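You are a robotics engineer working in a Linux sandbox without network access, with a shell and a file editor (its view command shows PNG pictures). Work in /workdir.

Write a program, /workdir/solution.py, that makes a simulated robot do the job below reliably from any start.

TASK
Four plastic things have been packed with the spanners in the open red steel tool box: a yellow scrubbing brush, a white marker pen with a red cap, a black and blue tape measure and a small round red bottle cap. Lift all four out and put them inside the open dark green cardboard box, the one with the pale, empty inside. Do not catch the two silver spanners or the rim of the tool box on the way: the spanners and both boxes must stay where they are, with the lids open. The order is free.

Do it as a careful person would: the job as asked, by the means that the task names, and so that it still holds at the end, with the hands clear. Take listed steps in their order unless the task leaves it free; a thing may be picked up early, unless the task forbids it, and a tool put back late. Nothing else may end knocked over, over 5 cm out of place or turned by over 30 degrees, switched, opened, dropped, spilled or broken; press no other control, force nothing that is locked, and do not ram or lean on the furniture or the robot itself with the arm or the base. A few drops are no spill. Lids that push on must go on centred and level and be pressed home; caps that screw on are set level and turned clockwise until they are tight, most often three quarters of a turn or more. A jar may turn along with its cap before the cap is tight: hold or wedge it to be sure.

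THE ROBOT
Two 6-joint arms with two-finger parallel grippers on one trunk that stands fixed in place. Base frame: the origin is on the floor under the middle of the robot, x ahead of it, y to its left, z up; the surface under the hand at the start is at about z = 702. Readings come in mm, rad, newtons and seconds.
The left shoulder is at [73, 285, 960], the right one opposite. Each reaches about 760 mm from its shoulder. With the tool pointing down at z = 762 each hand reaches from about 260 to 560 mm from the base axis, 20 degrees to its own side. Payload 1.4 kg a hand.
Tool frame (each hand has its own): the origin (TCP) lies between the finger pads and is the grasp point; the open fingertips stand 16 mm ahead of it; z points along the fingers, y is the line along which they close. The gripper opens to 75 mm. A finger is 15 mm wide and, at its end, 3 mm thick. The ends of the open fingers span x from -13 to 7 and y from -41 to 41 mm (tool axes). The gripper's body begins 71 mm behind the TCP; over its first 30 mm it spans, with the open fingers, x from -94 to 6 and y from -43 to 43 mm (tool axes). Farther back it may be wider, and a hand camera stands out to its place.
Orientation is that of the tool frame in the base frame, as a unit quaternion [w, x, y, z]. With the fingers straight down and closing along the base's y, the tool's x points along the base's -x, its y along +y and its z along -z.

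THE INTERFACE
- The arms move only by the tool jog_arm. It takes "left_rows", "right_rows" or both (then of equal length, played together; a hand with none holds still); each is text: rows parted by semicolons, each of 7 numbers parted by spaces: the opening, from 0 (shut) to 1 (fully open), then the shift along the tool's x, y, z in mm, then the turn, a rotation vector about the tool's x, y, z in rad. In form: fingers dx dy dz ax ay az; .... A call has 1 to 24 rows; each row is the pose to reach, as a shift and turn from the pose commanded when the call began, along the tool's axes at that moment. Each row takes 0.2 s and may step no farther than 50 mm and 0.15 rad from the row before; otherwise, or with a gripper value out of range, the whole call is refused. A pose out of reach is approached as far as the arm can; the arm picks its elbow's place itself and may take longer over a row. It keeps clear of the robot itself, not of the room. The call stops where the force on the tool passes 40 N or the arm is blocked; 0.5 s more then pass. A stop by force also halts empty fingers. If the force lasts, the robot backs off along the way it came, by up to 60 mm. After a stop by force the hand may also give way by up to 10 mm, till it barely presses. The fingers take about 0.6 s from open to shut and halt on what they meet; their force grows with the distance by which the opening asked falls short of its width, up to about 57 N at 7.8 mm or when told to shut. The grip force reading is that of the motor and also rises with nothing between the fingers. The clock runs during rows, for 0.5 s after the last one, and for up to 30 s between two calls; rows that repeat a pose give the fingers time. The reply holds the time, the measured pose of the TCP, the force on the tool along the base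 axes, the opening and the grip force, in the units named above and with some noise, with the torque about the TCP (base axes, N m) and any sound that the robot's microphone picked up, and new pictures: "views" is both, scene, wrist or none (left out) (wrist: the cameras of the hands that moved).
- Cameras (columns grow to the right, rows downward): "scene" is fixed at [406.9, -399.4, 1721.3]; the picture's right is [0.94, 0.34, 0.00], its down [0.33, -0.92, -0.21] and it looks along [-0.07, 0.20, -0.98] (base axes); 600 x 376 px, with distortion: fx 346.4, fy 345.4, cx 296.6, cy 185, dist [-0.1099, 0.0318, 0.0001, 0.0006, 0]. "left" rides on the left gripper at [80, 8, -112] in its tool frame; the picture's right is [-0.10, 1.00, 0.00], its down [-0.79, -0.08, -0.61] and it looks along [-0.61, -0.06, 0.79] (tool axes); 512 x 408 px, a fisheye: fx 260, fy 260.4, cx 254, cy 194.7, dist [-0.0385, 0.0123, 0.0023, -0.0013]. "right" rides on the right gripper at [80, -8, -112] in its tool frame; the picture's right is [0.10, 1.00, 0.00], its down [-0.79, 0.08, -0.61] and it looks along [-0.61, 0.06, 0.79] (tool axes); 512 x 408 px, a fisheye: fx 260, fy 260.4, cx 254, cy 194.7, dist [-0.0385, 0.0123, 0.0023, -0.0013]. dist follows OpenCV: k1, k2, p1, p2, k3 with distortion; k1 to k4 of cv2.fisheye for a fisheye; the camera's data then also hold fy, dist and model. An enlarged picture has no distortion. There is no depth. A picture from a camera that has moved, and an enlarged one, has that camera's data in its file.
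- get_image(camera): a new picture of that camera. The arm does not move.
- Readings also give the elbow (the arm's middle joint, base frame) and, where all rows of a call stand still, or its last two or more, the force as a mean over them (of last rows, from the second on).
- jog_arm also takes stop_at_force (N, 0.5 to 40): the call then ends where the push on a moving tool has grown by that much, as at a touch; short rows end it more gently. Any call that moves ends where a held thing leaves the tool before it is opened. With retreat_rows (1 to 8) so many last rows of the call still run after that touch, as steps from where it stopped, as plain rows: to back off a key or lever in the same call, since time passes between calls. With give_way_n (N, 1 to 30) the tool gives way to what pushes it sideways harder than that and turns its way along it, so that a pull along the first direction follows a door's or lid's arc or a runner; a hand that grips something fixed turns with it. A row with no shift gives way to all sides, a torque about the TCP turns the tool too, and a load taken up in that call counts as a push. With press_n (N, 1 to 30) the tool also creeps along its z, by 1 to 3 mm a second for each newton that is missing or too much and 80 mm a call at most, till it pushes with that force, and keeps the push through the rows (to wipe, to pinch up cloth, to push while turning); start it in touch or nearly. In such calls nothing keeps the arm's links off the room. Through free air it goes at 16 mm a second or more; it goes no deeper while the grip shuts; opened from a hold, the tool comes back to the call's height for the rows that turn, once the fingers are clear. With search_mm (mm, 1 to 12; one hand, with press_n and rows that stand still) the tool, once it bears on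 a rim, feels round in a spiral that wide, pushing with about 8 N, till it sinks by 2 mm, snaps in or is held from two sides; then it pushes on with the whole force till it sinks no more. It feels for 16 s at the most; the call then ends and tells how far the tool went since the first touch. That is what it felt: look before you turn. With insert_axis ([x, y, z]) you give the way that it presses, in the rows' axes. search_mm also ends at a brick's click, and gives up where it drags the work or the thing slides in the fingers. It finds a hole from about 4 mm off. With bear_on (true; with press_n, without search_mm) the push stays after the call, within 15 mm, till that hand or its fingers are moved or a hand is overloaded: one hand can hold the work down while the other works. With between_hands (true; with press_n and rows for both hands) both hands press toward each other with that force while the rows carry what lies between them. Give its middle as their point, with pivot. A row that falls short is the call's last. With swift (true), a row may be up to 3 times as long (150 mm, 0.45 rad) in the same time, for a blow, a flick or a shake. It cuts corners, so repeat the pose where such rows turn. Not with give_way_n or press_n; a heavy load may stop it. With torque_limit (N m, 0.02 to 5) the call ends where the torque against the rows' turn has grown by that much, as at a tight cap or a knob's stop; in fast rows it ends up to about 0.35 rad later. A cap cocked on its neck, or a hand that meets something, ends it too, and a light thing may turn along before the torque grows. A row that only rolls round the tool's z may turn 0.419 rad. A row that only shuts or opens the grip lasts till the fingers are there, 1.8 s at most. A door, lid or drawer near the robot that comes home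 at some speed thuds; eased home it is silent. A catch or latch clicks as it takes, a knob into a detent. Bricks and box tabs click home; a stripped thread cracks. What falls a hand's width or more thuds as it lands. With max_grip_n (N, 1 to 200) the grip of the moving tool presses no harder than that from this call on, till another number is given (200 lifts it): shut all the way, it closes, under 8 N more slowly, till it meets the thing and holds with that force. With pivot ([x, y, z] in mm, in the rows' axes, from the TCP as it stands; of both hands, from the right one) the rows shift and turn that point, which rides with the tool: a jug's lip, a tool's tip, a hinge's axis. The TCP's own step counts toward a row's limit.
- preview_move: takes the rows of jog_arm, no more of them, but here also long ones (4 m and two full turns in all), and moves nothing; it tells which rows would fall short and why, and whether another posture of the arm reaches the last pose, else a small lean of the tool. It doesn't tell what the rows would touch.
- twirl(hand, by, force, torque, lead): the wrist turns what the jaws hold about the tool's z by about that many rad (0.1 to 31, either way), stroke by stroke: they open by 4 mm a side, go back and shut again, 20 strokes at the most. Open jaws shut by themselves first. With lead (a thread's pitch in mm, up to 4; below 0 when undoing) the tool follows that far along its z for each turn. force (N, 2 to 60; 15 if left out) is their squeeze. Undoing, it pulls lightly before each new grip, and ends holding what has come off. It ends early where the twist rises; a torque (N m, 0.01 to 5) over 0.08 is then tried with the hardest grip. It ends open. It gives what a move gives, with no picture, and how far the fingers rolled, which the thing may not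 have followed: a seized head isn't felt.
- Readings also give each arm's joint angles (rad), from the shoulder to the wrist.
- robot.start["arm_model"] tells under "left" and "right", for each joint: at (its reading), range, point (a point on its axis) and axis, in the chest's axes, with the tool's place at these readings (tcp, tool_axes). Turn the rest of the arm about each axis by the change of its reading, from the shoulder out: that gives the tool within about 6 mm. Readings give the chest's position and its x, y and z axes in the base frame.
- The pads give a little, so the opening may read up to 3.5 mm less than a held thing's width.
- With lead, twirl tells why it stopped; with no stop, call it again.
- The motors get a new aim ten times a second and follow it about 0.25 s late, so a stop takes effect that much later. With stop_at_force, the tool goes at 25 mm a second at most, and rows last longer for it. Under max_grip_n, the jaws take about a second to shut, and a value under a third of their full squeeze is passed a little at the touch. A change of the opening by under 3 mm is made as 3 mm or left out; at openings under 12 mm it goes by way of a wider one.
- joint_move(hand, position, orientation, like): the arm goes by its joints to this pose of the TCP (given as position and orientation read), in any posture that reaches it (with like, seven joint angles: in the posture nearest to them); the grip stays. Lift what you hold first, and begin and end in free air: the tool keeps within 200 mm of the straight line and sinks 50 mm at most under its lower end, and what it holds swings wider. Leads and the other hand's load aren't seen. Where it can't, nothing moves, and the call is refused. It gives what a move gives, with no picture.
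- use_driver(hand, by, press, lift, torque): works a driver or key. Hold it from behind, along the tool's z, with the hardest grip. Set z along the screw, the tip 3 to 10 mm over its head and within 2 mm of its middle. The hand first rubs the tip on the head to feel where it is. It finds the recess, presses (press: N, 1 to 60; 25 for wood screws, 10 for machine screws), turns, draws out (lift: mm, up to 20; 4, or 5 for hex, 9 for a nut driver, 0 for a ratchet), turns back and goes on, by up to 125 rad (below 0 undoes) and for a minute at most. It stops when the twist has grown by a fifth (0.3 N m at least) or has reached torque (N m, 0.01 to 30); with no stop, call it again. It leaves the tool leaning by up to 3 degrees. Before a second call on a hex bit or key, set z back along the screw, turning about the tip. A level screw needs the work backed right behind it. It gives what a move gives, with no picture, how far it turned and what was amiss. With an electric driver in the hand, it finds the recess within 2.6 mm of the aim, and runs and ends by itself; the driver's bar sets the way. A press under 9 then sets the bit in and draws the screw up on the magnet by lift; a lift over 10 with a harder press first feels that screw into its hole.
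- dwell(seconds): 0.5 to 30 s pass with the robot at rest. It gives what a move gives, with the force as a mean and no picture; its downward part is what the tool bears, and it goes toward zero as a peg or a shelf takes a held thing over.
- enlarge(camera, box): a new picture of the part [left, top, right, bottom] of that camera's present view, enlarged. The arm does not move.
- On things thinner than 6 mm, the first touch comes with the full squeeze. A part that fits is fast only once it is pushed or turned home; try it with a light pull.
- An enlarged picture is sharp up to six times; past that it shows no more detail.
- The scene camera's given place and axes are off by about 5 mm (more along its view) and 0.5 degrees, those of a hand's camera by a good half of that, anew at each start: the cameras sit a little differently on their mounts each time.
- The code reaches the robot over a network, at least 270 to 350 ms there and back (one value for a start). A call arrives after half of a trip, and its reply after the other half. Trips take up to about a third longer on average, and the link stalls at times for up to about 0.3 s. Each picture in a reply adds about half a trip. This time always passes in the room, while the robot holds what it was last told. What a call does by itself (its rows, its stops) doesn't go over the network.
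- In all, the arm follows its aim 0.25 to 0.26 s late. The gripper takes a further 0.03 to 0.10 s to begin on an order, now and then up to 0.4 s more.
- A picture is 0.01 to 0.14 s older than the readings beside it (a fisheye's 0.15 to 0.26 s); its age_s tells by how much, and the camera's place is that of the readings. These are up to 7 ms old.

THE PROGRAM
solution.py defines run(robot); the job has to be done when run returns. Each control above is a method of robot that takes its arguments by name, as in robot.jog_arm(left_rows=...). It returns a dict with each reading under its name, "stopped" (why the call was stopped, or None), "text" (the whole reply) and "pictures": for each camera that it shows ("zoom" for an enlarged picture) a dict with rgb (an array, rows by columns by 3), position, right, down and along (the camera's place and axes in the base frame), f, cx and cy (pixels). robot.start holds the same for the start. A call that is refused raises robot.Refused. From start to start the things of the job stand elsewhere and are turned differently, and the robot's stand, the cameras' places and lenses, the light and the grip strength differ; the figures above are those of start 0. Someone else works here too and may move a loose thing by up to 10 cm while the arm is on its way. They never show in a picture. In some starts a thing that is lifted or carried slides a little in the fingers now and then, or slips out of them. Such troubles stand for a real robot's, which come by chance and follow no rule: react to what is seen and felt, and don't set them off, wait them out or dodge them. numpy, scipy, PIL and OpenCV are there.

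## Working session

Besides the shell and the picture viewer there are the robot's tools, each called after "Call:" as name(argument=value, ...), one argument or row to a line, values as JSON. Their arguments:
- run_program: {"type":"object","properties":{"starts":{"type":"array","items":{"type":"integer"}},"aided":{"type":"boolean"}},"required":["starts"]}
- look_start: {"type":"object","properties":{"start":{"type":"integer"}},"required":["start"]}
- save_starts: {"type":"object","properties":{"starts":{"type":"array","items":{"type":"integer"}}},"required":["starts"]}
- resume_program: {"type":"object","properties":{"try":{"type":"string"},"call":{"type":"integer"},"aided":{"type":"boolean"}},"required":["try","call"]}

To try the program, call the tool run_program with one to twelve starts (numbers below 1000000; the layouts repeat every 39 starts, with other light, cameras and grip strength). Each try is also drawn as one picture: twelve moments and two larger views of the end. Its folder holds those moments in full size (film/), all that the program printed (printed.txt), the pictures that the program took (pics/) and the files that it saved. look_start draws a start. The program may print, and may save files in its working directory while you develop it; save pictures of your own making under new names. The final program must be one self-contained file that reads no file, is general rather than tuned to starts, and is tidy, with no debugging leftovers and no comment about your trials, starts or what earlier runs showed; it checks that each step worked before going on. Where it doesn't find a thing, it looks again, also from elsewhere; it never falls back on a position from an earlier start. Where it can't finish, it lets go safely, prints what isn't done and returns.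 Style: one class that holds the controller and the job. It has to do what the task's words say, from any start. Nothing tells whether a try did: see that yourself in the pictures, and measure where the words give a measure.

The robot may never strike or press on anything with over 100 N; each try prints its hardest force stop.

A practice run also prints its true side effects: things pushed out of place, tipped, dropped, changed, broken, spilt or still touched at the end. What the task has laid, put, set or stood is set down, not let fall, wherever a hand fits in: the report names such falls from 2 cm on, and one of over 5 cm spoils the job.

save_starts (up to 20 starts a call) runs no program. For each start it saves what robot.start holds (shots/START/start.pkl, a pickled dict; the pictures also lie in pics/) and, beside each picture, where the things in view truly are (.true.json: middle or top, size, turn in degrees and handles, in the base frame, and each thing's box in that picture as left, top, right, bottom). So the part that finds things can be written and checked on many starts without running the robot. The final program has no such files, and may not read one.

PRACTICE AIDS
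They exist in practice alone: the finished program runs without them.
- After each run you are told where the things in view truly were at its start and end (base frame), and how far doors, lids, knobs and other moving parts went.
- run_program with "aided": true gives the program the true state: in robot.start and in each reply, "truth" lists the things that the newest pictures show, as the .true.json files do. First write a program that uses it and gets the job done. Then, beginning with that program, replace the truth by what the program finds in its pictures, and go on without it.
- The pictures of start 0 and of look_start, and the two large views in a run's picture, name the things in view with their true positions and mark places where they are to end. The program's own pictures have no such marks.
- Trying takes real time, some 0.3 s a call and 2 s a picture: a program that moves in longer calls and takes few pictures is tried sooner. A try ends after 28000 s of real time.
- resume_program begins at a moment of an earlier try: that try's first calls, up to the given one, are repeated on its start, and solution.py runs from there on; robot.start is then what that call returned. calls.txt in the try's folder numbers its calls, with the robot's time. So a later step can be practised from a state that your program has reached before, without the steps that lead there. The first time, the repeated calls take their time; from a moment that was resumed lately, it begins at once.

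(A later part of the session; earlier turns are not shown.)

```bash
cd /workdir && ls && wc -l src/*.py && cat src/a_geom.py
```

```text
dev
kin0.py
pics
runs
shots
solution.py
src
src_v1
src_v2
src_v3
start0
tab.py
v
  385 src/a_geom.py
  376 src/b_see.py
  167 src/c_ctrl.py
  409 src/d_plan.py
  282 src/e_look.py
  183 src/f_act.py
 1802 total
"""Move the four plastic things from the red tool box into the green cardboard box.

The scene camera maps the bench. Each hand picture is matched against that map, which tells where the hand
truly is. Grasps, places and paths are chosen for the room they leave round the arm, and each step is checked.
Units are mm and rad; poses are 4 x 4 matrices in the base frame.
"""
from itertools import product
from types import SimpleNamespace as Record

import cv2
import numpy as np
from scipy.spatial import ConvexHull
from scipy.spatial.transform import Rotation

cv2.ipp.setUseIPP(False)        # OpenCV's own template matching is far quicker on small pictures

DEG = np.pi / 180
BENCH, FLOOR = 702.0, 705.0     # heights of the bench and of the floor of either box
RANDOM = np.random.default_rng(0)


# ---------------------------------------------------------------------------------------------------- poses

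def turn(axis, angle):
    angle = np.asarray(angle, float)
    i, j = (axis + 1) % 3, (axis + 2) % 3
    T = np.zeros(angle.shape + (4, 4))
    T[..., axis, axis] = T[..., 3, 3] = 1
    T[..., i, i] = T[..., j, j] = np.cos(angle)
    T[..., j, i] = np.sin(angle)
    T[..., i, j] = -T[..., j, i]
    return T


def shift(x=0.0, y=0.0, z=0.0):
    T = np.zeros(np.broadcast(x, y, z).shape + (4, 4)) + np.eye(4)
    T[..., 0, 3], T[..., 1, 3], T[..., 2, 3] = x, y, z
    return T


def planar(x, y, yaw, z=0.0):
    return shift(x, y, z) @ turn(2, yaw)


def inverse(T):
    return np.linalg.inv(T)


def apply(T, points):
    return np.asarray(points)[..., :3] @ T[..., :3, :3].swapaxes(-1, -2) + T[..., None, :3, 3]


def twist_of(T):
    return np.r_[T[:3, 3], Rotation.from_matrix(T[:3, :3]).as_rotvec()]


def pose_of(twist):
    T = shift(*twist[:3])
    T[:3, :3] = cv2.Rodrigues(np.array(twist[3:], float))[0]
    return T


def yaw_of(T):
    return np.arctan2(T[..., 1, 0], T[..., 0, 0])


def shift_between(A, B):
    return np.linalg.norm((A - B)[:3, 3])


def grid(*axes):
    return np.array(list(product(*axes)), float).T


# ------------------------------------------------------------------------------------------------- the arms

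HANDS = ('right', 'left')
SIDE = {'right': 1, 'left': -1}
LIMITS = np.array([[-2.4, 2.4], [-1.3, 2.0], [0.5, 3.0], [-1.53, 1.53], [0.4, 2.74], [-2.05, 2.05]])
LEVER = np.array([450.0, 450.0, 350.0, 250.0, 200.0, 130.0])    # how far the hand sweeps per rad of each joint
STIFFNESS = np.array([80.0, 80.0, 80.0, 10.0, 10.0, 10.0])      # N m per rad
STRAIGHT = np.arctan2(60, 245)      # the elbow's angle at full stretch; past it the arm would fold the other way
PARKED = np.array([-1.2, -0.35, 1.75, 1.35, np.pi / 2, 0.0])
DOWN = turn(1, np.pi)
FLANGE = turn(1, np.pi / 2) @ shift(44, 0, 166.3)
FULL_OPENING = 75.0
TIP = 16.0


def other_than(hand):
    return HANDS[hand == 'right']


def link_poses(hand, q):
    """Poses of upper arm, forearm, the two wrist links and the tool."""
    s, q = SIDE[hand], np.moveaxis(np.asarray(q, float), -1, 0)
    upper = shift(60, -300 * s, 960) @ turn(2, s * q[0]) @ shift(20) @ turn(1, q[1])
    fore = upper @ shift(z=264) @ turn(1, q[2] - np.pi / 2)
    wrist = fore @ shift(245, 0, 60) @ turn(1, q[3])
    knuckle = wrist @ shift(74) @ turn(2, s * (np.pi / 2 - q[4]))
    return upper, fore, wrist, knuckle, knuckle @ turn(0, s * q[5]) @ FLANGE


def tool_pose(hand, q):
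    return link_poses(hand, q)[-1]


def joints_for(hand, T, least_bend=0.0):
    """Elbow-up joint angles for tool poses; a pose beyond reach is approached until the elbow has the least bend."""
    s = SIDE[hand]
    W = shift(-60, 300 * s, -960) @ T @ inverse(FLANGE)
    azimuth = np.arctan2(W[..., 1, 3], W[..., 0, 3])
    W = turn(2, -azimuth) @ W
    pitch = np.arctan2(-W[..., 2, 0], W[..., 0, 0])
    out, up = W[..., 0, 3] - 20 - 74 * np.cos(pitch), W[..., 2, 3] + 74 * np.sin(pitch)
    a, b = 264.0, np.hypot(245, 60)
    bend = np.arccos(np.clip((out ** 2 + up ** 2 - a * a - b * b) / (2 * a * b), -1, np.cos(least_bend)))
    shoulder = np.arctan2(out, up) - np.arctan2(b * np.sin(bend), a + b * np.cos(bend))
    elbow = bend + STRAIGHT
    return np.stack([s * azimuth, shoulder, elbow, pitch - shoulder - elbow + np.pi / 2,
                     np.pi / 2 - s * np.arcsin(np.clip(W[..., 1, 0], -1, 1)),
                     s * np.arctan2(-W[..., 1, 2], W[..., 1, 1])], -1)


def sag(hand, q):
    """How far one newton that hangs at the tool pulls each joint off its aim."""
    heights = tool_pose(hand, q + np.vstack([np.zeros(6), 1e-3 * np.eye(6)]))[:, 2, 3]
    return (heights[1:] - heights[0]) / STIFFNESS


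def resample(path, step):
    """The same path through joint space, in even steps."""
    path = np.asarray(path, float)
    length = np.r_[0, np.cumsum(np.linalg.norm(np.diff(path, axis=0) * LEVER, axis=1))]
    at = np.linspace(0, length[-1], int(length[-1] / step) + 2)
    return np.stack([np.interp(at, length, column) for column in path.T], 1)


def beads(radius, *corners, gap=12.0):
    """Balls (x, y, z, radius) strung along a line through the corners."""
    corners = np.array(corners, float)
    points = [corners[:1]] + [np.linspace(a, b, int(np.linalg.norm(b - a) / gap + 1.9))[1:]
                              for a, b in zip(corners[:-1], corners[1:])]
    points = np.vstack(points)
    return np.c_[points, np.full(len(points), radius)]


def hand_balls(hand, opening):
    """Fingertips, rest of the fingers, gripper body and camera as balls in the tool frame."""
    def both(*strings):
        balls = np.vstack(strings) + [0, opening / 2, 0, 0]
        return np.vstack([balls, balls * [1, -1, 1, 1]])
    tips = both(beads(1.5, (4.5, 8, -12), (4.5, 1.5, 14.5), (-4, 1.5, 14.5), (-26, 3, -12), gap=7),
                beads(1.5, (4.5, 1.5, 4), (4.5, 1.5, -8)))
    fingers = both(beads(3, (3, 9, -21), (3, 23, -52), (-91, 23, -53), (-62, 8, -41), (-35, 3, -21)),
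                   beads(3, (3, 23, -63), (-91, 23, -63), gap=16), beads(3, (-20, 7, -20), (-22, 17, -42)),
                   beads(3, (3, 3, -22), (3, 3, -52)), beads(3, (-91, 3, -53), (-91, 12, -53)))
    rail = [(1, -38), (1, 38), (-89, 38), (-89, -38), (1, -38)]
    body = np.vstack([beads(5, *[(x, y, z) for x, y in rail], gap=16) for z in (-68, -81)]
                     + [beads(29, (-44, 0, -95), (-44, 0, -170), gap=15), beads(14, (-83, 0, -86), (-83, 0, -98))])
    y = -8 * SIDE[hand]
    return [tips, fingers, body, np.vstack([beads(7, (-12, 0, -122), (70, y, -122)), [[88, y, -122, 19]]])]


LINK_BALLS = [beads(44, (0, 0, 60), (0, 0, 264), gap=35),
              np.vstack([beads(37, (10, 0, 55), (215, 0, 60), gap=25), [[0, 0, 0, 52]]]),
              np.array([[0, 0, 0, 44], [22, 0, 18, 42], [42, 0, 42, 36]], float),
              np.array([[0, 0, 10, 33], [0, 0, 28, 35], [0, 0, 46, 37]], float)]


# --------------------------------------------------------------------------------------- room between things

FAR = 60.0      # gaps wider than this are all alike


def solid(T, low, high, pad=0.0, tag='', round_=False):
    """A block (or upright cylinder) that spans low to high in the frame T, thickened by pad."""
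    low, high = np.array(low, float), np.array(high, float)
    return Record(frame=inverse(T @ shift(*(low + high) / 2)), half=(high - low) / 2, pad=pad, tag=tag, round=round_)


def gaps(groups, solids):
    """Gap of each group of balls, given as (poses, balls), to each solid: an array of poses x groups x solids."""
    frames = np.array([s.frame for s in solids], np.float32)
    half = np.array([s.half for s in solids], np.float32)
    pad = np.array([s.pad for s in solids], np.float32)
    round_ = np.array([s.round for s in solids])
    result = np.full((len(groups[0][0]), len(groups), len(solids)), FAR, np.float32)
    for g, (poses, balls) in enumerate(groups):
        poses, balls = poses.astype(np.float32), balls.astype(np.float32)
        middle = np.append((balls[:, :3].min(0) + balls[:, :3].max(0)) / 2, np.float32(1))
        span = (np.linalg.norm(balls[:, :3] - middle[:3], axis=1) + balls[:, 3]).max()
        rough = ((poses @ middle) @ frames[:, :3].reshape(-1, 4).T).reshape(len(poses), -1, 3)
        rough = np.maximum(np.abs(rough) - half, 0)
        near = np.argwhere(np.einsum('psi,psi->ps', rough, rough) < (span + pad + FAR) ** 2)
        columns = np.vstack([balls[:, :3].T, np.ones(len(balls), np.float32)])
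        for p, s in (near[i:i + 1500].T for i in range(0, len(near), 1500)):
            d = np.abs((frames[s, :3] @ poses[p]).reshape(-1, 4) @ columns).reshape(len(p), 3, -1)
            discs = round_[s]
            if discs.any():
                d[discs, 0], d[discs, 1] = np.hypot(d[discs, 0], d[discs, 1]), 0
            d -= half[s][:, :, None]
            inside = np.minimum(d.max(1), 0)
            np.maximum(d, 0, out=d)
            distance = np.sqrt(np.einsum('pik,pik->pk', d, d)) + inside - balls[:, 3]
            result[p, g, s] = np.minimum(distance.min(1) - pad[s], FAR)
    return result


def risk(gap, scale=15.0):
    """Cost of a gap: about 1 at the given scale, rising fast below it."""
    floor = scale / 4
    return (scale / np.maximum(gap, floor)) ** 2 - (scale / FAR) ** 2 + 4 * np.maximum(floor - gap, 0)


# ---------------------------------------------------------------------------------- shapes of boxes and things

STEEL_HALF, STEEL_RIM = (192.5, 121.5), 778.0
STEEL_LID = shift(0, 124, STEEL_RIM) @ turn(0, -100 * DEG)      # the lid lies along -y of this frame
CARD_HALF, CARD_RIM = (111.0, 76.0), 773.0
CARD_LID = shift(0, 76, 775) @ turn(0, -150 * DEG)


def walls(T, half, low, high, thick, tag, middle=0.0):
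    x, y = half
    T = T @ shift(y=middle)
    return [solid(T, (*a, low), (*b, high), tag=tag) for a, b in (
        ((-x, -y), (thick[0] - x, y)), ((x - thick[0], -y), (x, y)),
        ((-x, -y), (x, thick[1] - y)), ((-x, y - thick[1]), (x, y)))]


def steel_solids(T):
    lid = T @ STEEL_LID
    return (walls(T, STEEL_HALF, BENCH, STEEL_RIM, (4, 4), 'steel')
            + walls(lid, (194, 124), 0, 26, (5, 5), 'steel', -123)
            + [solid(lid, (-194, -247, 22), (194, 1, 27), tag='steel'),
               solid(lid, (-75, -140, 27), (75, -105, 65), tag='steel')]
            + [solid(lid, (x - 22, -257, 0), (x + 22, -247, 24), tag='steel') for x in (-140, 140)]
            + [solid(T, (x - 16, -135, 740), (x + 16, -122, 795), tag='steel') for x in (-140, 140)])


def card_solids(T):
    lid = T @ CARD_LID
    ears = [lid @ shift(s * 111, -153) @ turn(2, s * 15 * DEG) @ shift(s * 23) for s in (-1, 1)]
    return (walls(T, CARD_HALF, BENCH, CARD_RIM, (5, 2), 'card')
            + [solid(lid, (-112, -154, -1), (112, 0, 2), tag='card lid'),
               solid(lid, (-112, -155, -66), (112, -152, 0), tag='card lid')]
            + [solid(ear, (-23, -3, -62), (23, 3, -8), tag='card lid') for ear in ears])


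TRUNK = [solid(shift(), (-60, -415, 825), (172, 415, 893), tag='trunk'),
         solid(shift(), (-35, -35, 893), (35, 35, 1700), tag='trunk', round_=True)]


def arm_solids(hand, q):
    upper, fore, _, _, tool = link_poses(hand, q)
    return [solid(upper, (0, 0, 0), (0, 0, 264), 50), solid(fore, (0, 0, 50), (265, 0, 50), 50),
            solid(tool, (-85, -50, -250), (0, 50, 0), 20), solid(tool, (0, 0, -122), (90, 0, -122), 25)]


def hand_solids(tool, opening):
    """What the hand hides from its own camera."""
    solids = [solid(tool, (-94, -66, -200), (7, 66, -58))]
    for side, (z0, z1, back, thick) in product((-1, 1), (
            (4, 16, -14, 5), (-8, 4, -23, 8), (-20, -8, -34, 12), (-32, -20, -50, 16), (-45, -32, -70, 21),
            (-60, -45, -94, 27))):
        y = sorted((side * (opening / 2 - 1), side * (opening / 2 + thick)))
        solids.append(solid(tool, (back, y[0], z0), (7, y[1], z1)))
    return solids


def loop(a, b, count=16):
    angle = np.arange(count) * 2 * np.pi / count
    return np.c_[a * np.cos(angle), b * np.sin(angle)]


def prism(outline, axis, *levels):
    """The outline repeated at these levels along the axis."""
    return np.vstack([np.insert(np.asarray(outline, float), axis, level, 1) for level in levels])


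def rim(*corners):
    return beads(0, *[(x, y, 0) for x, y in corners + corners[:1]], gap=15)[:-1, :2]


def hold(point, axis, width, rolls=(0,), cost=0.0, skews=(0,), flat=True):
    """Where the pads go, along which line they close, and by how much the tool may be rolled or skewed off it."""
    return Record(point=np.array([point], float), axis=np.array(axis, float), width=width, rolls=rolls, cost=cost,
                  skews=skews, flat=flat)


def spanner(length, head):
    x = length / 2 - head / 2
    return Record(parts=[(1, prism(rim((-x, -5), (x, -5), (x, 5), (-x, 5)), 2, 2, 5)),
                         (0.4, prism(loop(head * 0.35, head * 0.35, 8) - [x + head * 0.15, 0], 2, 0, 7)),
                         (0.6, prism(loop(head / 2, head / 2, 8) + [x, 0], 2, 0, 7))],
                  clues=('white',), rests=[shift()], blocks=[(0,), (1,), (2,)])


BRUSH_BLOCK = rim((-81, -17), (-75, -23), (45, -31.5), (58, -26), (78, -8), (81.5, 0), (78, 8), (58, 26), (45, 31.5),
                  (-75, 23), (-81, 17))
TAPE_SIDE = rim((-35, 0), (35, 0), (36, 30), (31, 48), (24, 61), (13, 65), (0, 66), (-13, 64), (-24, 56), (-32, 44),
                (-36, 28))
TAPE_CLIP = np.array([(-11, 15, 16), (-11, 15, 62), (11, 15, 62), (11, 15, 16)], float)
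LYING = [turn(0, 90 * DEG), turn(0, -90 * DEG)]

# parts: convex pieces, each with a tone for each clue; blocks: which parts share a collision block; rests: ways to lie still
SHAPES = {
    'tape measure': Record(
        clues=('dark',), parts=[(1, prism(TAPE_SIDE, 1, -15, 15)), (0, TAPE_CLIP), (0, TAPE_CLIP * [-1, -1, 1])],
        blocks=[(0,)], rests=[shift()] + LYING, force=45, weight=1.5,
        holds=[hold((x, 0, 45), (0, 1, 0), 32, (-8, 0, 8), abs(x) / 25, (-24, -12, 0, 12, 24)) for x in (-13, 0, 13)]
        + [hold((0, 0, 33), (0, 0, 1), 66, cost=1), hold((-1, 0, 34), (1, 0, 0), 68, (-8, 0, 8), 9)]),
    'marker pen': Record(
        clues=('white', 'red'),
        parts=[((1, 0), prism(loop(8.4, 8.4, 8), 0, *np.linspace(-60, 18, 6))),
               ((0, 1), prism(loop(9.2, 9.2, 8), 0, *np.linspace(20, 67.5, 4))),
               ((0, 1), prism(loop(7.5, 7.5, 8), 0, -67.5, -61))],
        blocks=[(0, 1, 2)], rests=[shift()], force=30, weight=0.2,
        holds=[hold((x, 0, 0), (0, 1, 0), 16.5, (-12, -6, 0, 6, 12), abs(x) / 30, (-12, 0, 12), False)
               for x in (-45, -25, -3, 35)]),
    'bottle cap': Record(
        clues=('red',), parts=[(1, prism(loop(20, 20), 2, -11, 11))],
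        blocks=[(0,)], rests=[shift(), LYING[0]], force=18, weight=0.1,
        holds=[hold((0, 0, 0), (np.cos(a), np.sin(a), 0), 40, (-8, 0, 8)) for a in np.arange(12) * 15 * DEG]
        + [hold((0, 0, 0), (0, 0, 1), 22)]),
    'brush': Record(
        clues=('yellow',),
        parts=[(0, prism(BRUSH_BLOCK * 0.9, 2, 0, 12)), (1, prism(BRUSH_BLOCK, 2, 24, 37)),
               (1, np.vstack([prism(loop(13, 9.5, 8) + [0, 74], 0, *np.linspace(-52, 33, 5)),
                                     prism(loop(9, 12, 6) - [62, 0], 2, 66), prism(loop(9, 12, 6) + [46, 0], 2, 62)])),
               (1, prism(loop(9, 12, 6) - [63, 0], 2, 38, 66)),
               (1, prism(loop(9, 12, 6) + [50, 0], 2, 38, 62))],
        blocks=[(0, 1), (2, 3, 4)], rests=[shift(), turn(0, 112 * DEG), turn(0, -112 * DEG)], force=50, weight=1.0,
        holds=[hold((3, 0, 73), (0, 1, 0), 26, (-45, -33, -22, -11, 0, 11, 22, 33, 45), 0, (-10, 0, 10), False),
               hold((0, 0, 74), (0, 0, 1), 20, (-20, 0, 20), 1, flat=False)]),
    'long spanner': spanner(174, 30),
    'short spanner': spanner(141, 23),
    'bottle': Record(
        clues=('ruddy', 'dark'),
        parts=[((0.5, 0), prism(loop(36, 36), 2, 0, 100)),
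               ((1, 0), np.vstack([prism(loop(36, 36), 2, 100, 135), prism(loop(18, 18), 2, 172)])),
               ((0, 2), prism(loop(19, 19), 2, 174, 194))], blocks=[(0, 1, 2)]),
}
TO_MOVE = ('marker pen', 'tape measure', 'bottle cap', 'brush')     # the tall brush would bar the way if it came sooner
SPANNERS = ('long spanner', 'short spanner')
TO_FIND = ('brush', 'tape measure', 'marker pen', 'bottle cap') + SPANNERS
ROUND = ('bottle cap', 'bottle')


def corners_of(name):
    return np.vstack([points for _, points in SHAPES[name].parts])


def balls_of(name, T):
    points = apply(T, corners_of(name))
    return np.c_[points, np.ones(len(points))]


def filling_of(name):
    """Balls on and inside the thing, so that it can't straddle another unnoticed."""
    points = np.vstack([part + np.array(inward) * (part.mean(0) - part) for _, part in SHAPES[name].parts
                        for inward in (0, (0, 1, 0), (0.5, 0, 0.5), (0.2, 0.5, 0))])
    points = np.unique(points.round(), axis=0)
    return np.c_[points, np.ones(len(points))]


def thing_solids(name, T, tag=None):
    shape = SHAPES[name]
    clouds = [np.vstack([shape.parts[i][1] for i in block]) for block in shape.blocks]
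    return [solid(T, c.min(0), c.max(0), tag=tag or name, round_=name in ROUND) for c in clouds]


def level_of(name, T):
    return apply(T, corners_of(name))[..., 2].min(-1)


def set_down(name, T, level):
    """The poses T, raised or lowered until the thing rests on that level."""
    return shift(z=level - level_of(name, T)) @ T


def attitude_of(T):
    """The way a thing lies, apart from its place and heading."""
    return inverse(planar(*T[:2, 3], yaw_of(T), T[2, 3])) @ T
```

```bash
cd /workdir && cat src/b_see.py
```

```text
# ------------------------------------------------------------------------------------------------- pictures

def view_of(picture):
    pose = shift(*picture['position'])
    pose[:3, :3] = Rotation.from_matrix(np.transpose([picture[k] for k in ('right', 'down', 'along')])).as_matrix()
    return Record(rgb=np.asarray(picture['rgb'], np.float32), pose=pose, lens=picture)


def pixels(view, points):
    """Where the points show in the picture; those that the lens can't see come out far off it."""
    x, y, z = np.moveaxis((points - view.pose[:3, 3]) @ view.pose[:3, :3], -1, 0)
    lens, k = view.lens, view.lens.get('dist')
    radius = np.hypot(x, y) + 1e-9
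    angle = np.arctan2(radius, z)
    if lens.get('model') == 'fisheye':
        scale = angle * np.polyval([*k[::-1], 1], angle ** 2) / radius
        u, v = x * scale, y * scale
    else:
        u, v = x / np.maximum(z, 1), y / np.maximum(z, 1)
        if k is not None:
            r2 = u * u + v * v
            scale = np.polyval([k[4], k[1], k[0], 1], r2) + 2 * k[2] * v + 2 * k[3] * u
            u, v = u * scale + k[3] * r2, v * scale + k[2] * r2
    uv = np.stack([lens['cx'] + lens['f'] * u, lens['cy'] + lens.get('fy', lens['f']) * v], -1)
    return np.where(angle[..., None] < 1.03, uv, -99).astype(np.float32)


def framed(view, uv, margin=2):
    return ((uv > margin) & (uv < np.array(view.lens['rgb'].shape[1::-1]) - 1 - margin)).all(-1)


def lookup(image, uv):
    return cv2.remap(image, np.asarray(uv, np.float32), None, cv2.INTER_LINEAR)


def blur(image, sigma):
    return cv2.GaussianBlur(image, (0, 0), sigma)


def hidden(eye, points, solids, margin=0.0):
    """Which of the points lie behind or in a solid, seen from the eye."""
    rays = (points - eye).reshape(-1, 3).T.astype(np.float32)
    result = np.zeros(rays.shape[1], bool)
    for s in solids:
        start, half = apply(s.frame, [eye]).T.astype(np.float32), np.float32(s.half + s.pad + margin)[:, None]
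        if (np.abs(start) < half).all():
            continue
        rate = 1 / (s.frame[:3, :3].astype(np.float32) @ rays + 1e-6)
        a, b = (-half - start) * rate, (half - start) * rate
        result |= np.maximum(np.minimum(a, b).max(0), 0) < np.minimum(np.maximum(a, b).min(0), 1)
    return result.reshape(points.shape[:-1])


def in_sight(view, points, solids):
    return framed(view, pixels(view, points)) & ~hidden(view.pose[:3, 3], points, solids)


def climb(score, guesses, spread, rounds=12, count=96):
    """Random search from the guesses with shrinking steps: the best parameters and their score."""
    guesses = np.atleast_2d(np.array(guesses, float))
    values = score(guesses)
    for i in range(rounds):
        best = np.argsort(-values)[:max(12 - i, 3)]
        trials = guesses[np.resize(best, count)] + RANDOM.normal(size=(count, len(spread))) * spread * 0.75 ** i
        guesses, values = np.vstack([guesses[best], trials]), np.r_[values[best], score(trials)]
    return guesses[values.argmax()], values.max()


def sheet_of(view, frame, half, step, blockers=(), pale=False):
    """The picture as it falls on the plane z = 0 of the frame, and which of it is in plain sight.
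    pale: the ground there is bench or cardboard rather than red paint."""
    x, y = np.meshgrid(np.arange(-half[0], half[0], step), np.arange(-half[1], half[1], step))
    points = apply(frame, np.stack([x, y, 0 * x], -1))
    eye, uv = view.pose[:3, 3], pixels(view, points)
    shrink = step * view.lens['f'] / np.linalg.norm(eye - frame[:3, 3])
    seen = framed(view, uv) & (lookup(view.rgb, uv).max(-1) > 3)
    covered = np.float32(hidden(eye, points[::2, ::2], blockers, 1.5))
    seen &= cv2.resize(covered, x.shape[::-1]) < 0.3
    return Record(rgb=lookup(blur(view.rgb, max(0.4 * shrink, 0.5)), uv), seen=np.float32(seen), points=points,
                  frame=frame, half=np.array(half), step=step, eye=apply(inverse(frame), [eye])[0], clues={},
                  pale=pale, light=np.log(np.percentile(view.rgb[::4, ::4, 0], 90) + 4))


def onto(sheet, poses, points):
    """Where the points of a model fall on the sheet, as columns and rows."""
    p = apply(inverse(sheet.frame) @ poses, points) - sheet.eye
    return (sheet.eye[:2] + p[..., :2] * sheet.eye[2] / np.maximum(-p[..., 2:], 12) + sheet.half) / sheet.step


# ----------------------------------------------------------------------- clues: what each pixel looks like

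def local_mean(sheet, image, reach):
    return blur(image * sheet.seen, reach / sheet.step) / (blur(sheet.seen, reach / sheet.step) + 1e-4)


def clue(sheet, kind):
    """From -1 to 1 for each pixel of the sheet: does it look like this kind of surface? 0 where it is hidden."""
    def usual(image, percent):
        return np.percentile(image[sheet.seen >= sheet.seen.max()][::7], percent)

    if kind not in sheet.clues:
        r, g, b = np.moveaxis(np.log(sheet.rgb + 4), -1, 0)
        if kind == 'ruddy' or kind == 'red' and sheet.pale:
            value = (r - g - 0.27) * 6
        elif kind == 'relief':
            value = (g - local_mean(sheet, g, 2.5 * sheet.step + 2)) * 8
        elif kind == 'crease':
            value = (blur(g, 0.6) - blur(g, 1.6)) * 25
        elif kind == 'plain':
            grain = np.abs(g - local_mean(sheet, g, 1.2 * sheet.step))
            value = np.minimum(1 - local_mean(sheet, np.minimum(grain / (usual(grain, 50) + 1e-4), 3), 4),
                               np.minimum((0.3 - np.abs(r - b)) * 8, (g - usual(g, 50) + 0.8) * 3))
        elif kind == 'yellow':
            value = (g - b - 0.6 * (r - g) - 0.3) * 6
        elif kind == 'white':
            value = np.minimum(np.minimum(0.36 - r + g, 0.4 - g + b) * 6, (g - usual(r, 50) + 0.4) * 5)
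        elif kind == 'dark':
            gloom = (sheet.light - 0.4 if sheet.pale else usual(r, 70)) - r
            value = np.minimum((0.38 - r + g + 0.8 * (b - g) + 0.45 * np.clip(gloom - 0.7, 0, 1)) * 6, (gloom - 0.35) * 5)
            value = np.maximum(value, (b - r - 0.15) * 5)
        else:       # red plastic is a cooler and brighter red than the paint of the tool box
            tint = 0.6 * (r - g) + b - g
            glow = np.clip(r - local_mean(sheet, r, 30), -0.3, 0.6)
            value = 18 * (tint - max(usual(tint, 80), 0.2)) - 1.7 + 2.2 * glow + 9 * np.maximum(glow - 0.25, 0)
            value = np.minimum(value, (r - g - 0.27) * 6)
        sheet.clues[kind] = np.float32(np.clip(value, -1, 1)) * sheet.seen
    return sheet.clues[kind]


# -------------------------------------------------------------------------------- fitting models to a sheet

def paint(shape, spots, corner, size):
    """The model's tones on a canvas. A part with four corners is a face that shows from one side only."""
    canvas = np.zeros((size[1], size[0], len(shape.clues)), np.float32)
    spots, first = np.int32((spots - corner) * 16), 0
    for tone, points in shape.parts:
        spot, first = spots[first:first + len(points)], first + len(points)
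        if len(spot) > 4 or cv2.contourArea(spot, True) > 0:
            cv2.fillConvexPoly(canvas, cv2.convexHull(spot), tone, shift=4)
    return canvas


def scorer(sheet, shape):
    """A function that tells for each pose how well the model's tones agree with the clues (in square mm)."""
    clues = np.dstack([clue(sheet, kind) for kind in shape.clues])
    corners, size = np.vstack([points for _, points in shape.parts]), np.array(sheet.seen.shape[::-1])

    def score(poses):
        spots = onto(sheet, poses, corners)
        low, high = np.clip(spots.min(1), 0, size - 1).astype(int), np.clip(spots.max(1) + 2, 1, size).astype(int)
        return sheet.step ** 2 * np.array([np.vdot(paint(shape, s, a, b - a), clues[a[1]:b[1], a[0]:b[0]])
                                           for s, a, b in zip(spots, low, high)])
    return score


def search(sheet, shape, rest, yaw_step, cell, reach):
    """Poses (x, y, yaw in the sheet's frame) worth trying for the model, which stands at rest in that frame."""
    clues = np.dstack([clue(sheet, kind) for kind in shape.clues])
    corners = np.vstack([points for _, points in shape.parts])
    n, pad = int(cell / sheet.step / 2), int(reach / sheet.step)
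    padded = np.pad(clues, ((pad, pad + 2 * n), (pad, pad + 2 * n), (0, 0)))
    found = []
    for row, column in product(*[range(n, size + n - 1, 2 * n) for size in sheet.seen.shape]):
        window = padded[row - n:row + n + 2 * pad, column - n:column + n + 2 * pad]
        if (window > 0).sum() < 10:
            continue
        middle = np.array([column, row])
        for yaw in np.arange(0, 360, yaw_step) * DEG:
            T = sheet.frame @ planar(*(middle * sheet.step - sheet.half), yaw) @ rest
            spots = onto(sheet, T, corners)
            low = np.clip(spots.min(0) - middle, -pad, pad - 2).astype(int) + pad
            high = np.clip(spots.max(0) - middle + 2, 1 - pad, pad).astype(int) + pad
            canvas = paint(shape, spots, middle - pad + low, high - low)
            part = window[low[1]:high[1] + 2 * n, low[0]:high[0] + 2 * n]
            _, value, _, at = cv2.minMaxLoc(cv2.matchTemplate(part, canvas, cv2.TM_CCORR))
            found.append((value, *((middle - n + at) * sheet.step - sheet.half), yaw))
    return np.array(sorted(found, reverse=True)[:40]).reshape(-1, 4)[:, 1:]


def slide(sheet, shape, T, spread, guesses=((0, 0, 0),), rest=np.eye(4), rounds=10):
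    """The best fitting pose that a level shift and turn of T gives, and its score."""
    score = scorer(sheet, shape)
    size = np.abs(np.vstack([points for _, points in shape.parts])[:, :2]).max()
    level = planar(*T[:2, 3], yaw_of(sheet.frame), T[2, 3])

    def poses(p):
        return level @ planar(*p.T) @ inverse(level) @ T @ rest

    best, value = climb(lambda p: score(poses(p)), guesses, spread * np.array([1, 1, 1.3 / size]), rounds, 48)
    return poses(best), value


def face(T, tone, back, x, y):
    """A flat face that looks along the z of T, and its other side."""
    corners = apply(T, [(x[0], y[0], 0), (x[1], y[0], 0), (x[1], y[1], 0), (x[0], y[1], 0)])
    return [(tone, corners)] + ([(back, corners[::-1])] if back else [])


def block(T, low, high):
    return apply(T, grid(*zip(low, high)).T)


def judge(sheet, shape, T):
    """Which share of the model is in sight, and how well its worst clue and all its clues agree there (-1 to 1)."""
    spots = onto(sheet, T, np.vstack([points for _, points in shape.parts]))
    low = np.clip(spots.min(0), -1000, 1000)
    whole = np.abs(paint(shape, spots, low, np.clip(spots.max(0) - low + 2, 1, 1000).astype(int))).sum((0, 1))
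    canvas = paint(shape, spots, 0, sheet.seen.shape[::-1])
    shown = (np.abs(canvas) * sheet.seen[..., None]).sum((0, 1))
    agreed = np.array([np.vdot(canvas[..., i], clue(sheet, kind)) for i, kind in enumerate(shape.clues)])
    return shown.sum() / (whole.sum() + 1), (agreed / (shown + 1)).min(), agreed.sum() / (shown.sum() + 1)


def coarser(sheet, factor, kinds):
    def shrink(a):
        return cv2.resize(a, None, fx=1 / factor, fy=1 / factor, interpolation=cv2.INTER_AREA)
    return Record(**{**vars(sheet), 'step': sheet.step * factor, 'seen': shrink(sheet.seen),
                     'half': sheet.half - sheet.step * (factor - 1) / 2,
                     'clues': {kind: shrink(clue(sheet, kind)) for kind in kinds}})


def best_fit(sheet, name, rest):
    """The pose at which the thing, lying as at rest, fits the sheet best, and its score."""
    shape, upright = SHAPES[name], name in ROUND and rest[2, 2] > 0.9
    rough = coarser(sheet, max(int(3.5 / sheet.step), 1), shape.clues)
    rest = shift(z=-sheet.frame[2, 3]) @ rest
    guesses = search(rough, shape, rest, 360 if upright else 15, max(sheet.eye[2] / 4, 70), 150)
    return slide(sheet, shape, slide(sheet, shape, sheet.frame, 3, guesses, rest)[0], 2) if len(guesses) else (None, 0)


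def hunt(sheet, name, level):
    """Where the thing lies on that level, in any of the ways in which it can lie; None if it doesn't show."""
    shape, found = SHAPES[name], [(0, 0, None)]
    around = shift(*np.ptp(corners_of(name), axis=0)[:2, None] * [[0.5, -0.5, 0, 0], [0, 0, 0.6, -0.6]])
    for i, rest in enumerate(shape.rests):
        T, value = best_fit(sheet, name, set_down(name, rest, level))
        if value > 0:
            shown, worst, agreed = judge(sheet, shape, T)
            plan = planar(*T[:2, 3], yaw_of(T))
            beside = scorer(sheet, shape)(plan @ around @ inverse(plan) @ T)
            if worst > 0.3 and shown * agreed > 0.33 and beside.max() < 0.7 * value:
                found.append((value * (0.72 if i else 1), i, T))
    return max(found)[2]


def recheck(view, name, T, blockers, pale):
    """The thing's pose T as the view bears it out or puts it right, and how well they agree (1 if it is hidden)."""
    shape, corners = SHAPES[name], apply(T, corners_of(name))
    middle = (corners.min(0) + corners.max(0)) / 2
    sheet = sheet_of(view, shift(*middle), np.ptp(corners[:, :2], axis=0) / 2 + 60, 1.0, blockers, pale)
    shown, _, before = judge(sheet, shape, T)
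    if shown < 0.45 or sheet.eye[2] < 30:
        return T, 1.0
    fitted = slide(sheet, shape, T, 3)[0]
    agreed = judge(sheet, shape, fitted)[2]
    DEBUG('recheck', name, shown, before, agreed, (fitted - T)[:2, 3])
    return fitted if agreed > max(before + 0.12, 0.45) else T, max(agreed, before)


def shell(half, rim, thick, inner, floor, outer):
    """An open box as seen from above: its inner walls, its floor and those outer walls that face the eye."""
    (x, y), (dx, dy) = half, thick
    return (face(shift(z=rim), inner, None, (-x, x), (-y, y))
            + face(shift(z=FLOOR), floor, None, (dx - x, x - dx), (dy - y, y - dy))
            + [part for i, (a, b) in enumerate(((x, y), (y, x)) * 2) for part in
               face(turn(2, i * np.pi / 2) @ shift(y=-b) @ turn(0, np.pi / 2), outer, None, (-a, a), (BENCH, rim))])


def strip(tone, T, low, high):
    return [(tone, block(T, low, high))]


# ------------------------------------------------------------------------------- matching a view to the map

def matches(old, new, size, reach):
    """Points of the ground on the old sheet, and where the same pattern lies on the new one."""
    def pattern(sheet):
        red = np.log(sheet.rgb[..., 0] + 10)
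        return np.clip(local_mean(sheet, red, 0.7 * sheet.step) - local_mean(sheet, red, 4 * sheet.step),
                       -0.15, 0.15) * sheet.seen
    a, b = pattern(old), np.pad(pattern(new), reach)
    usable = cv2.blur(old.seen * new.seen, (2 * size + 1,) * 2, borderType=cv2.BORDER_CONSTANT) > 0.6
    usable[:size] = usable[-size:] = usable[:, :size] = usable[:, -size:] = False
    places, pairs = np.argwhere(usable[::5, ::5]) * 5, []
    for y, x in places[RANDOM.permutation(len(places))[:500]]:
        fit = cv2.matchTemplate(b[y - size:y + size + 2 * reach + 1, x - size:x + size + 2 * reach + 1],
                                a[y - size:y + size + 1, x - size:x + size + 1], cv2.TM_CCOEFF_NORMED)
        _, top, _, (i, j) = cv2.minMaxLoc(fit)
        if top > 0.5 and 0 < i < 2 * reach and 0 < j < 2 * reach:
            before, after = fit[[j, j - 1], [i - 1, i]], fit[[j, j + 1], [i + 1, i]]
            offset = np.array([i, j]) - reach + 0.5 * (after - before) / (2 * top - after - before + 1e-6)
            pairs.append((old.points[y, x], old.points[y, x] + old.frame[:3, :2] @ offset * old.step))
    return np.array(pairs).reshape(-1, 2, 3).transpose(1, 0, 2)


# ---------------------------------------------------------------------------------------------- fitting edges

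def edges(*lines, gap=5.0):
    """Points along the lines, each paired with a point a little farther on."""
    strings = [beads(0, *line, gap=gap)[:, :3] for line in lines]
    return np.stack([np.vstack([s[:-1] for s in strings]), np.vstack([s[1:] for s in strings])])


def oblong(x, y, z):
    return [(-x, -y, z), (x, -y, z), (x, y, z), (-x, y, z), (-x, -y, z)]


def trace(view, model, T, blockers, spread):
    """The pose near T at which the model's edges lie on edges of the picture, and the share that does.
    spread: how far to look along x, y, z and in turn (as a shift at the model's rim)."""
    model = model[:, in_sight(view, apply(T, model.mean(0) * [0.96, 0.96, 1]), blockers)]
    if model.shape[1] < 12:
        return T, 0.0
    shade = blur(np.log(view.rgb + 12), 0.8)
    gy, gx = np.gradient(shade, axis=(0, 1))
    tensor = np.dstack([(a * b).mean(-1) for a, b in ((gx, gx), (gx, gy), (gy, gy))])
    scale = view.lens['f'] / np.linalg.norm(apply(T, model[0]) - view.pose[:3, 3], axis=1).mean()
    spread = np.array(spread) / [1, 1, 1, np.abs(model[..., :2]).max()]
    x, y = np.moveaxis(np.diff(pixels(view, apply(T, model.swapaxes(0, 1))), axis=1)[:, 0], -1, 0)
    across = np.stack([y * y, -2 * x * y, x * x], -1) / (x * x + y * y + 1e-6)[:, None]

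    def poses(p):
        return T @ planar(p[..., 0], p[..., 1], p[..., 3], p[..., 2])

    def strength(p):
        energy = lookup(smooth, pixels(view, apply(poses(p), model.mean(0))))
        crossing = (energy * across).sum(-1)
        lead = np.sqrt(np.maximum(crossing, 0)) - np.sqrt(np.maximum(energy[..., 0] + energy[..., 2] - crossing, 0))
        return lead / (np.abs(lead) + 0.025)

    best = RANDOM.uniform(-1, 1, (400, 4)) * spread
    for width in (0.25, 0.1):
        smooth = blur(tensor, max(width * spread[0] * scale, 1))
        best = climb(lambda p: strength(p).mean(1), best, spread * 1.5 * width, 10)[0]
    return poses(best), (strength(best[None]) > 0.2).mean()


FINGER_LINES = ([(6, 37.5, 16), (6, 40.3, 16), (6, 43.1, 0), (6, 45.5, -12), (6, 53.2, -30), (6, 61.2, -49.5),
                 (6, 61.2, -62.5), (-40, 61.2, -62.5)], [(-37.9, 37.5, -32), (-25.3, 37.5, -12), (-8.6, 37.5, 12)])
FINGER_EDGES = edges(*[np.array(line) * [1, side, 1] for line in FINGER_LINES for side in (-1, 1)], gap=3)
GREEN = (-1.5, 0, 0)

# Each box: tones to find it by, edges to fit it by, and how coarse and how wide the search for it is
BOXES = {
    'steel': Record(
        half=STEEL_HALF, solids=steel_solids, clues=('ruddy', 'relief'), coarse=4, reach=520,
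        parts=(shell(STEEL_HALF, STEEL_RIM, (2, 2), (1, -1), (1, 0), (1, -1))
               + strip((1, -1), STEEL_LID, (-194, -247, 0), (194, -2, 26))
               + strip((-1, 3), shift(), (-185, 122.5, 777), (185, 125.5, 779))),
        edges=edges(oblong(191.5, 120.5, STEEL_RIM), oblong(190, 119, FLOOR + 1), gap=8),
        frame=block(shift(), (-215, -145, BENCH), (215, 145, STEEL_RIM))),
    'card': Record(
        half=CARD_HALF, solids=card_solids, clues=('relief', 'plain', 'crease'), coarse=2, reach=330,
        parts=(shell(CARD_HALF, CARD_RIM, (4, 1.5), (-0.7, 0.1, 0), (0, 0.2, 0), GREEN)
               + [part for low, high in (((-111, -76), (111, -75)), ((-111, 75), (111, 76)),
                                         ((-111, -76), (-109, 76)), ((109, -76), (111, 76)))
                  for part in strip((-0.7, 0, -2), shift(), (*low, CARD_RIM - 1), (*high, CARD_RIM))]
               + face(CARD_LID @ turn(1, np.pi), (0.7, 0.2, 0), GREEN, (-111, 111), (-153, -1))
               + face(CARD_LID @ shift(y=-153) @ turn(0, np.pi / 2), GREEN, (0, 0, 0), (-145, 145), (-64, 0))),
        edges=edges(oblong(110.5, 75.5, CARD_RIM), oblong(105.5, 73, FLOOR + 1),
                    apply(CARD_LID, [(-111, 0, -1.5), (-111, -153, -1.5), (111, -153, -1.5), (111, 0, -1.5)])),
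        frame=block(shift(), (-150, -115, BENCH), (150, 220, CARD_RIM))),
}


def bench_sheet(scene, blockers, level=CARD_RIM):
    """All of the bench that the arms can reach."""
    return sheet_of(scene, shift(560, -80, level), (460, 690), 3.0, blockers)


def find_box(sheet, box):
    rest = shift(z=-sheet.frame[2, 3])
    guesses = search(coarser(sheet, box.coarse, box.clues), box, rest, 8, 230, box.reach)
    return slide(sheet, box, sheet.frame, 5, guesses, rest)[0] if len(guesses) else None
```

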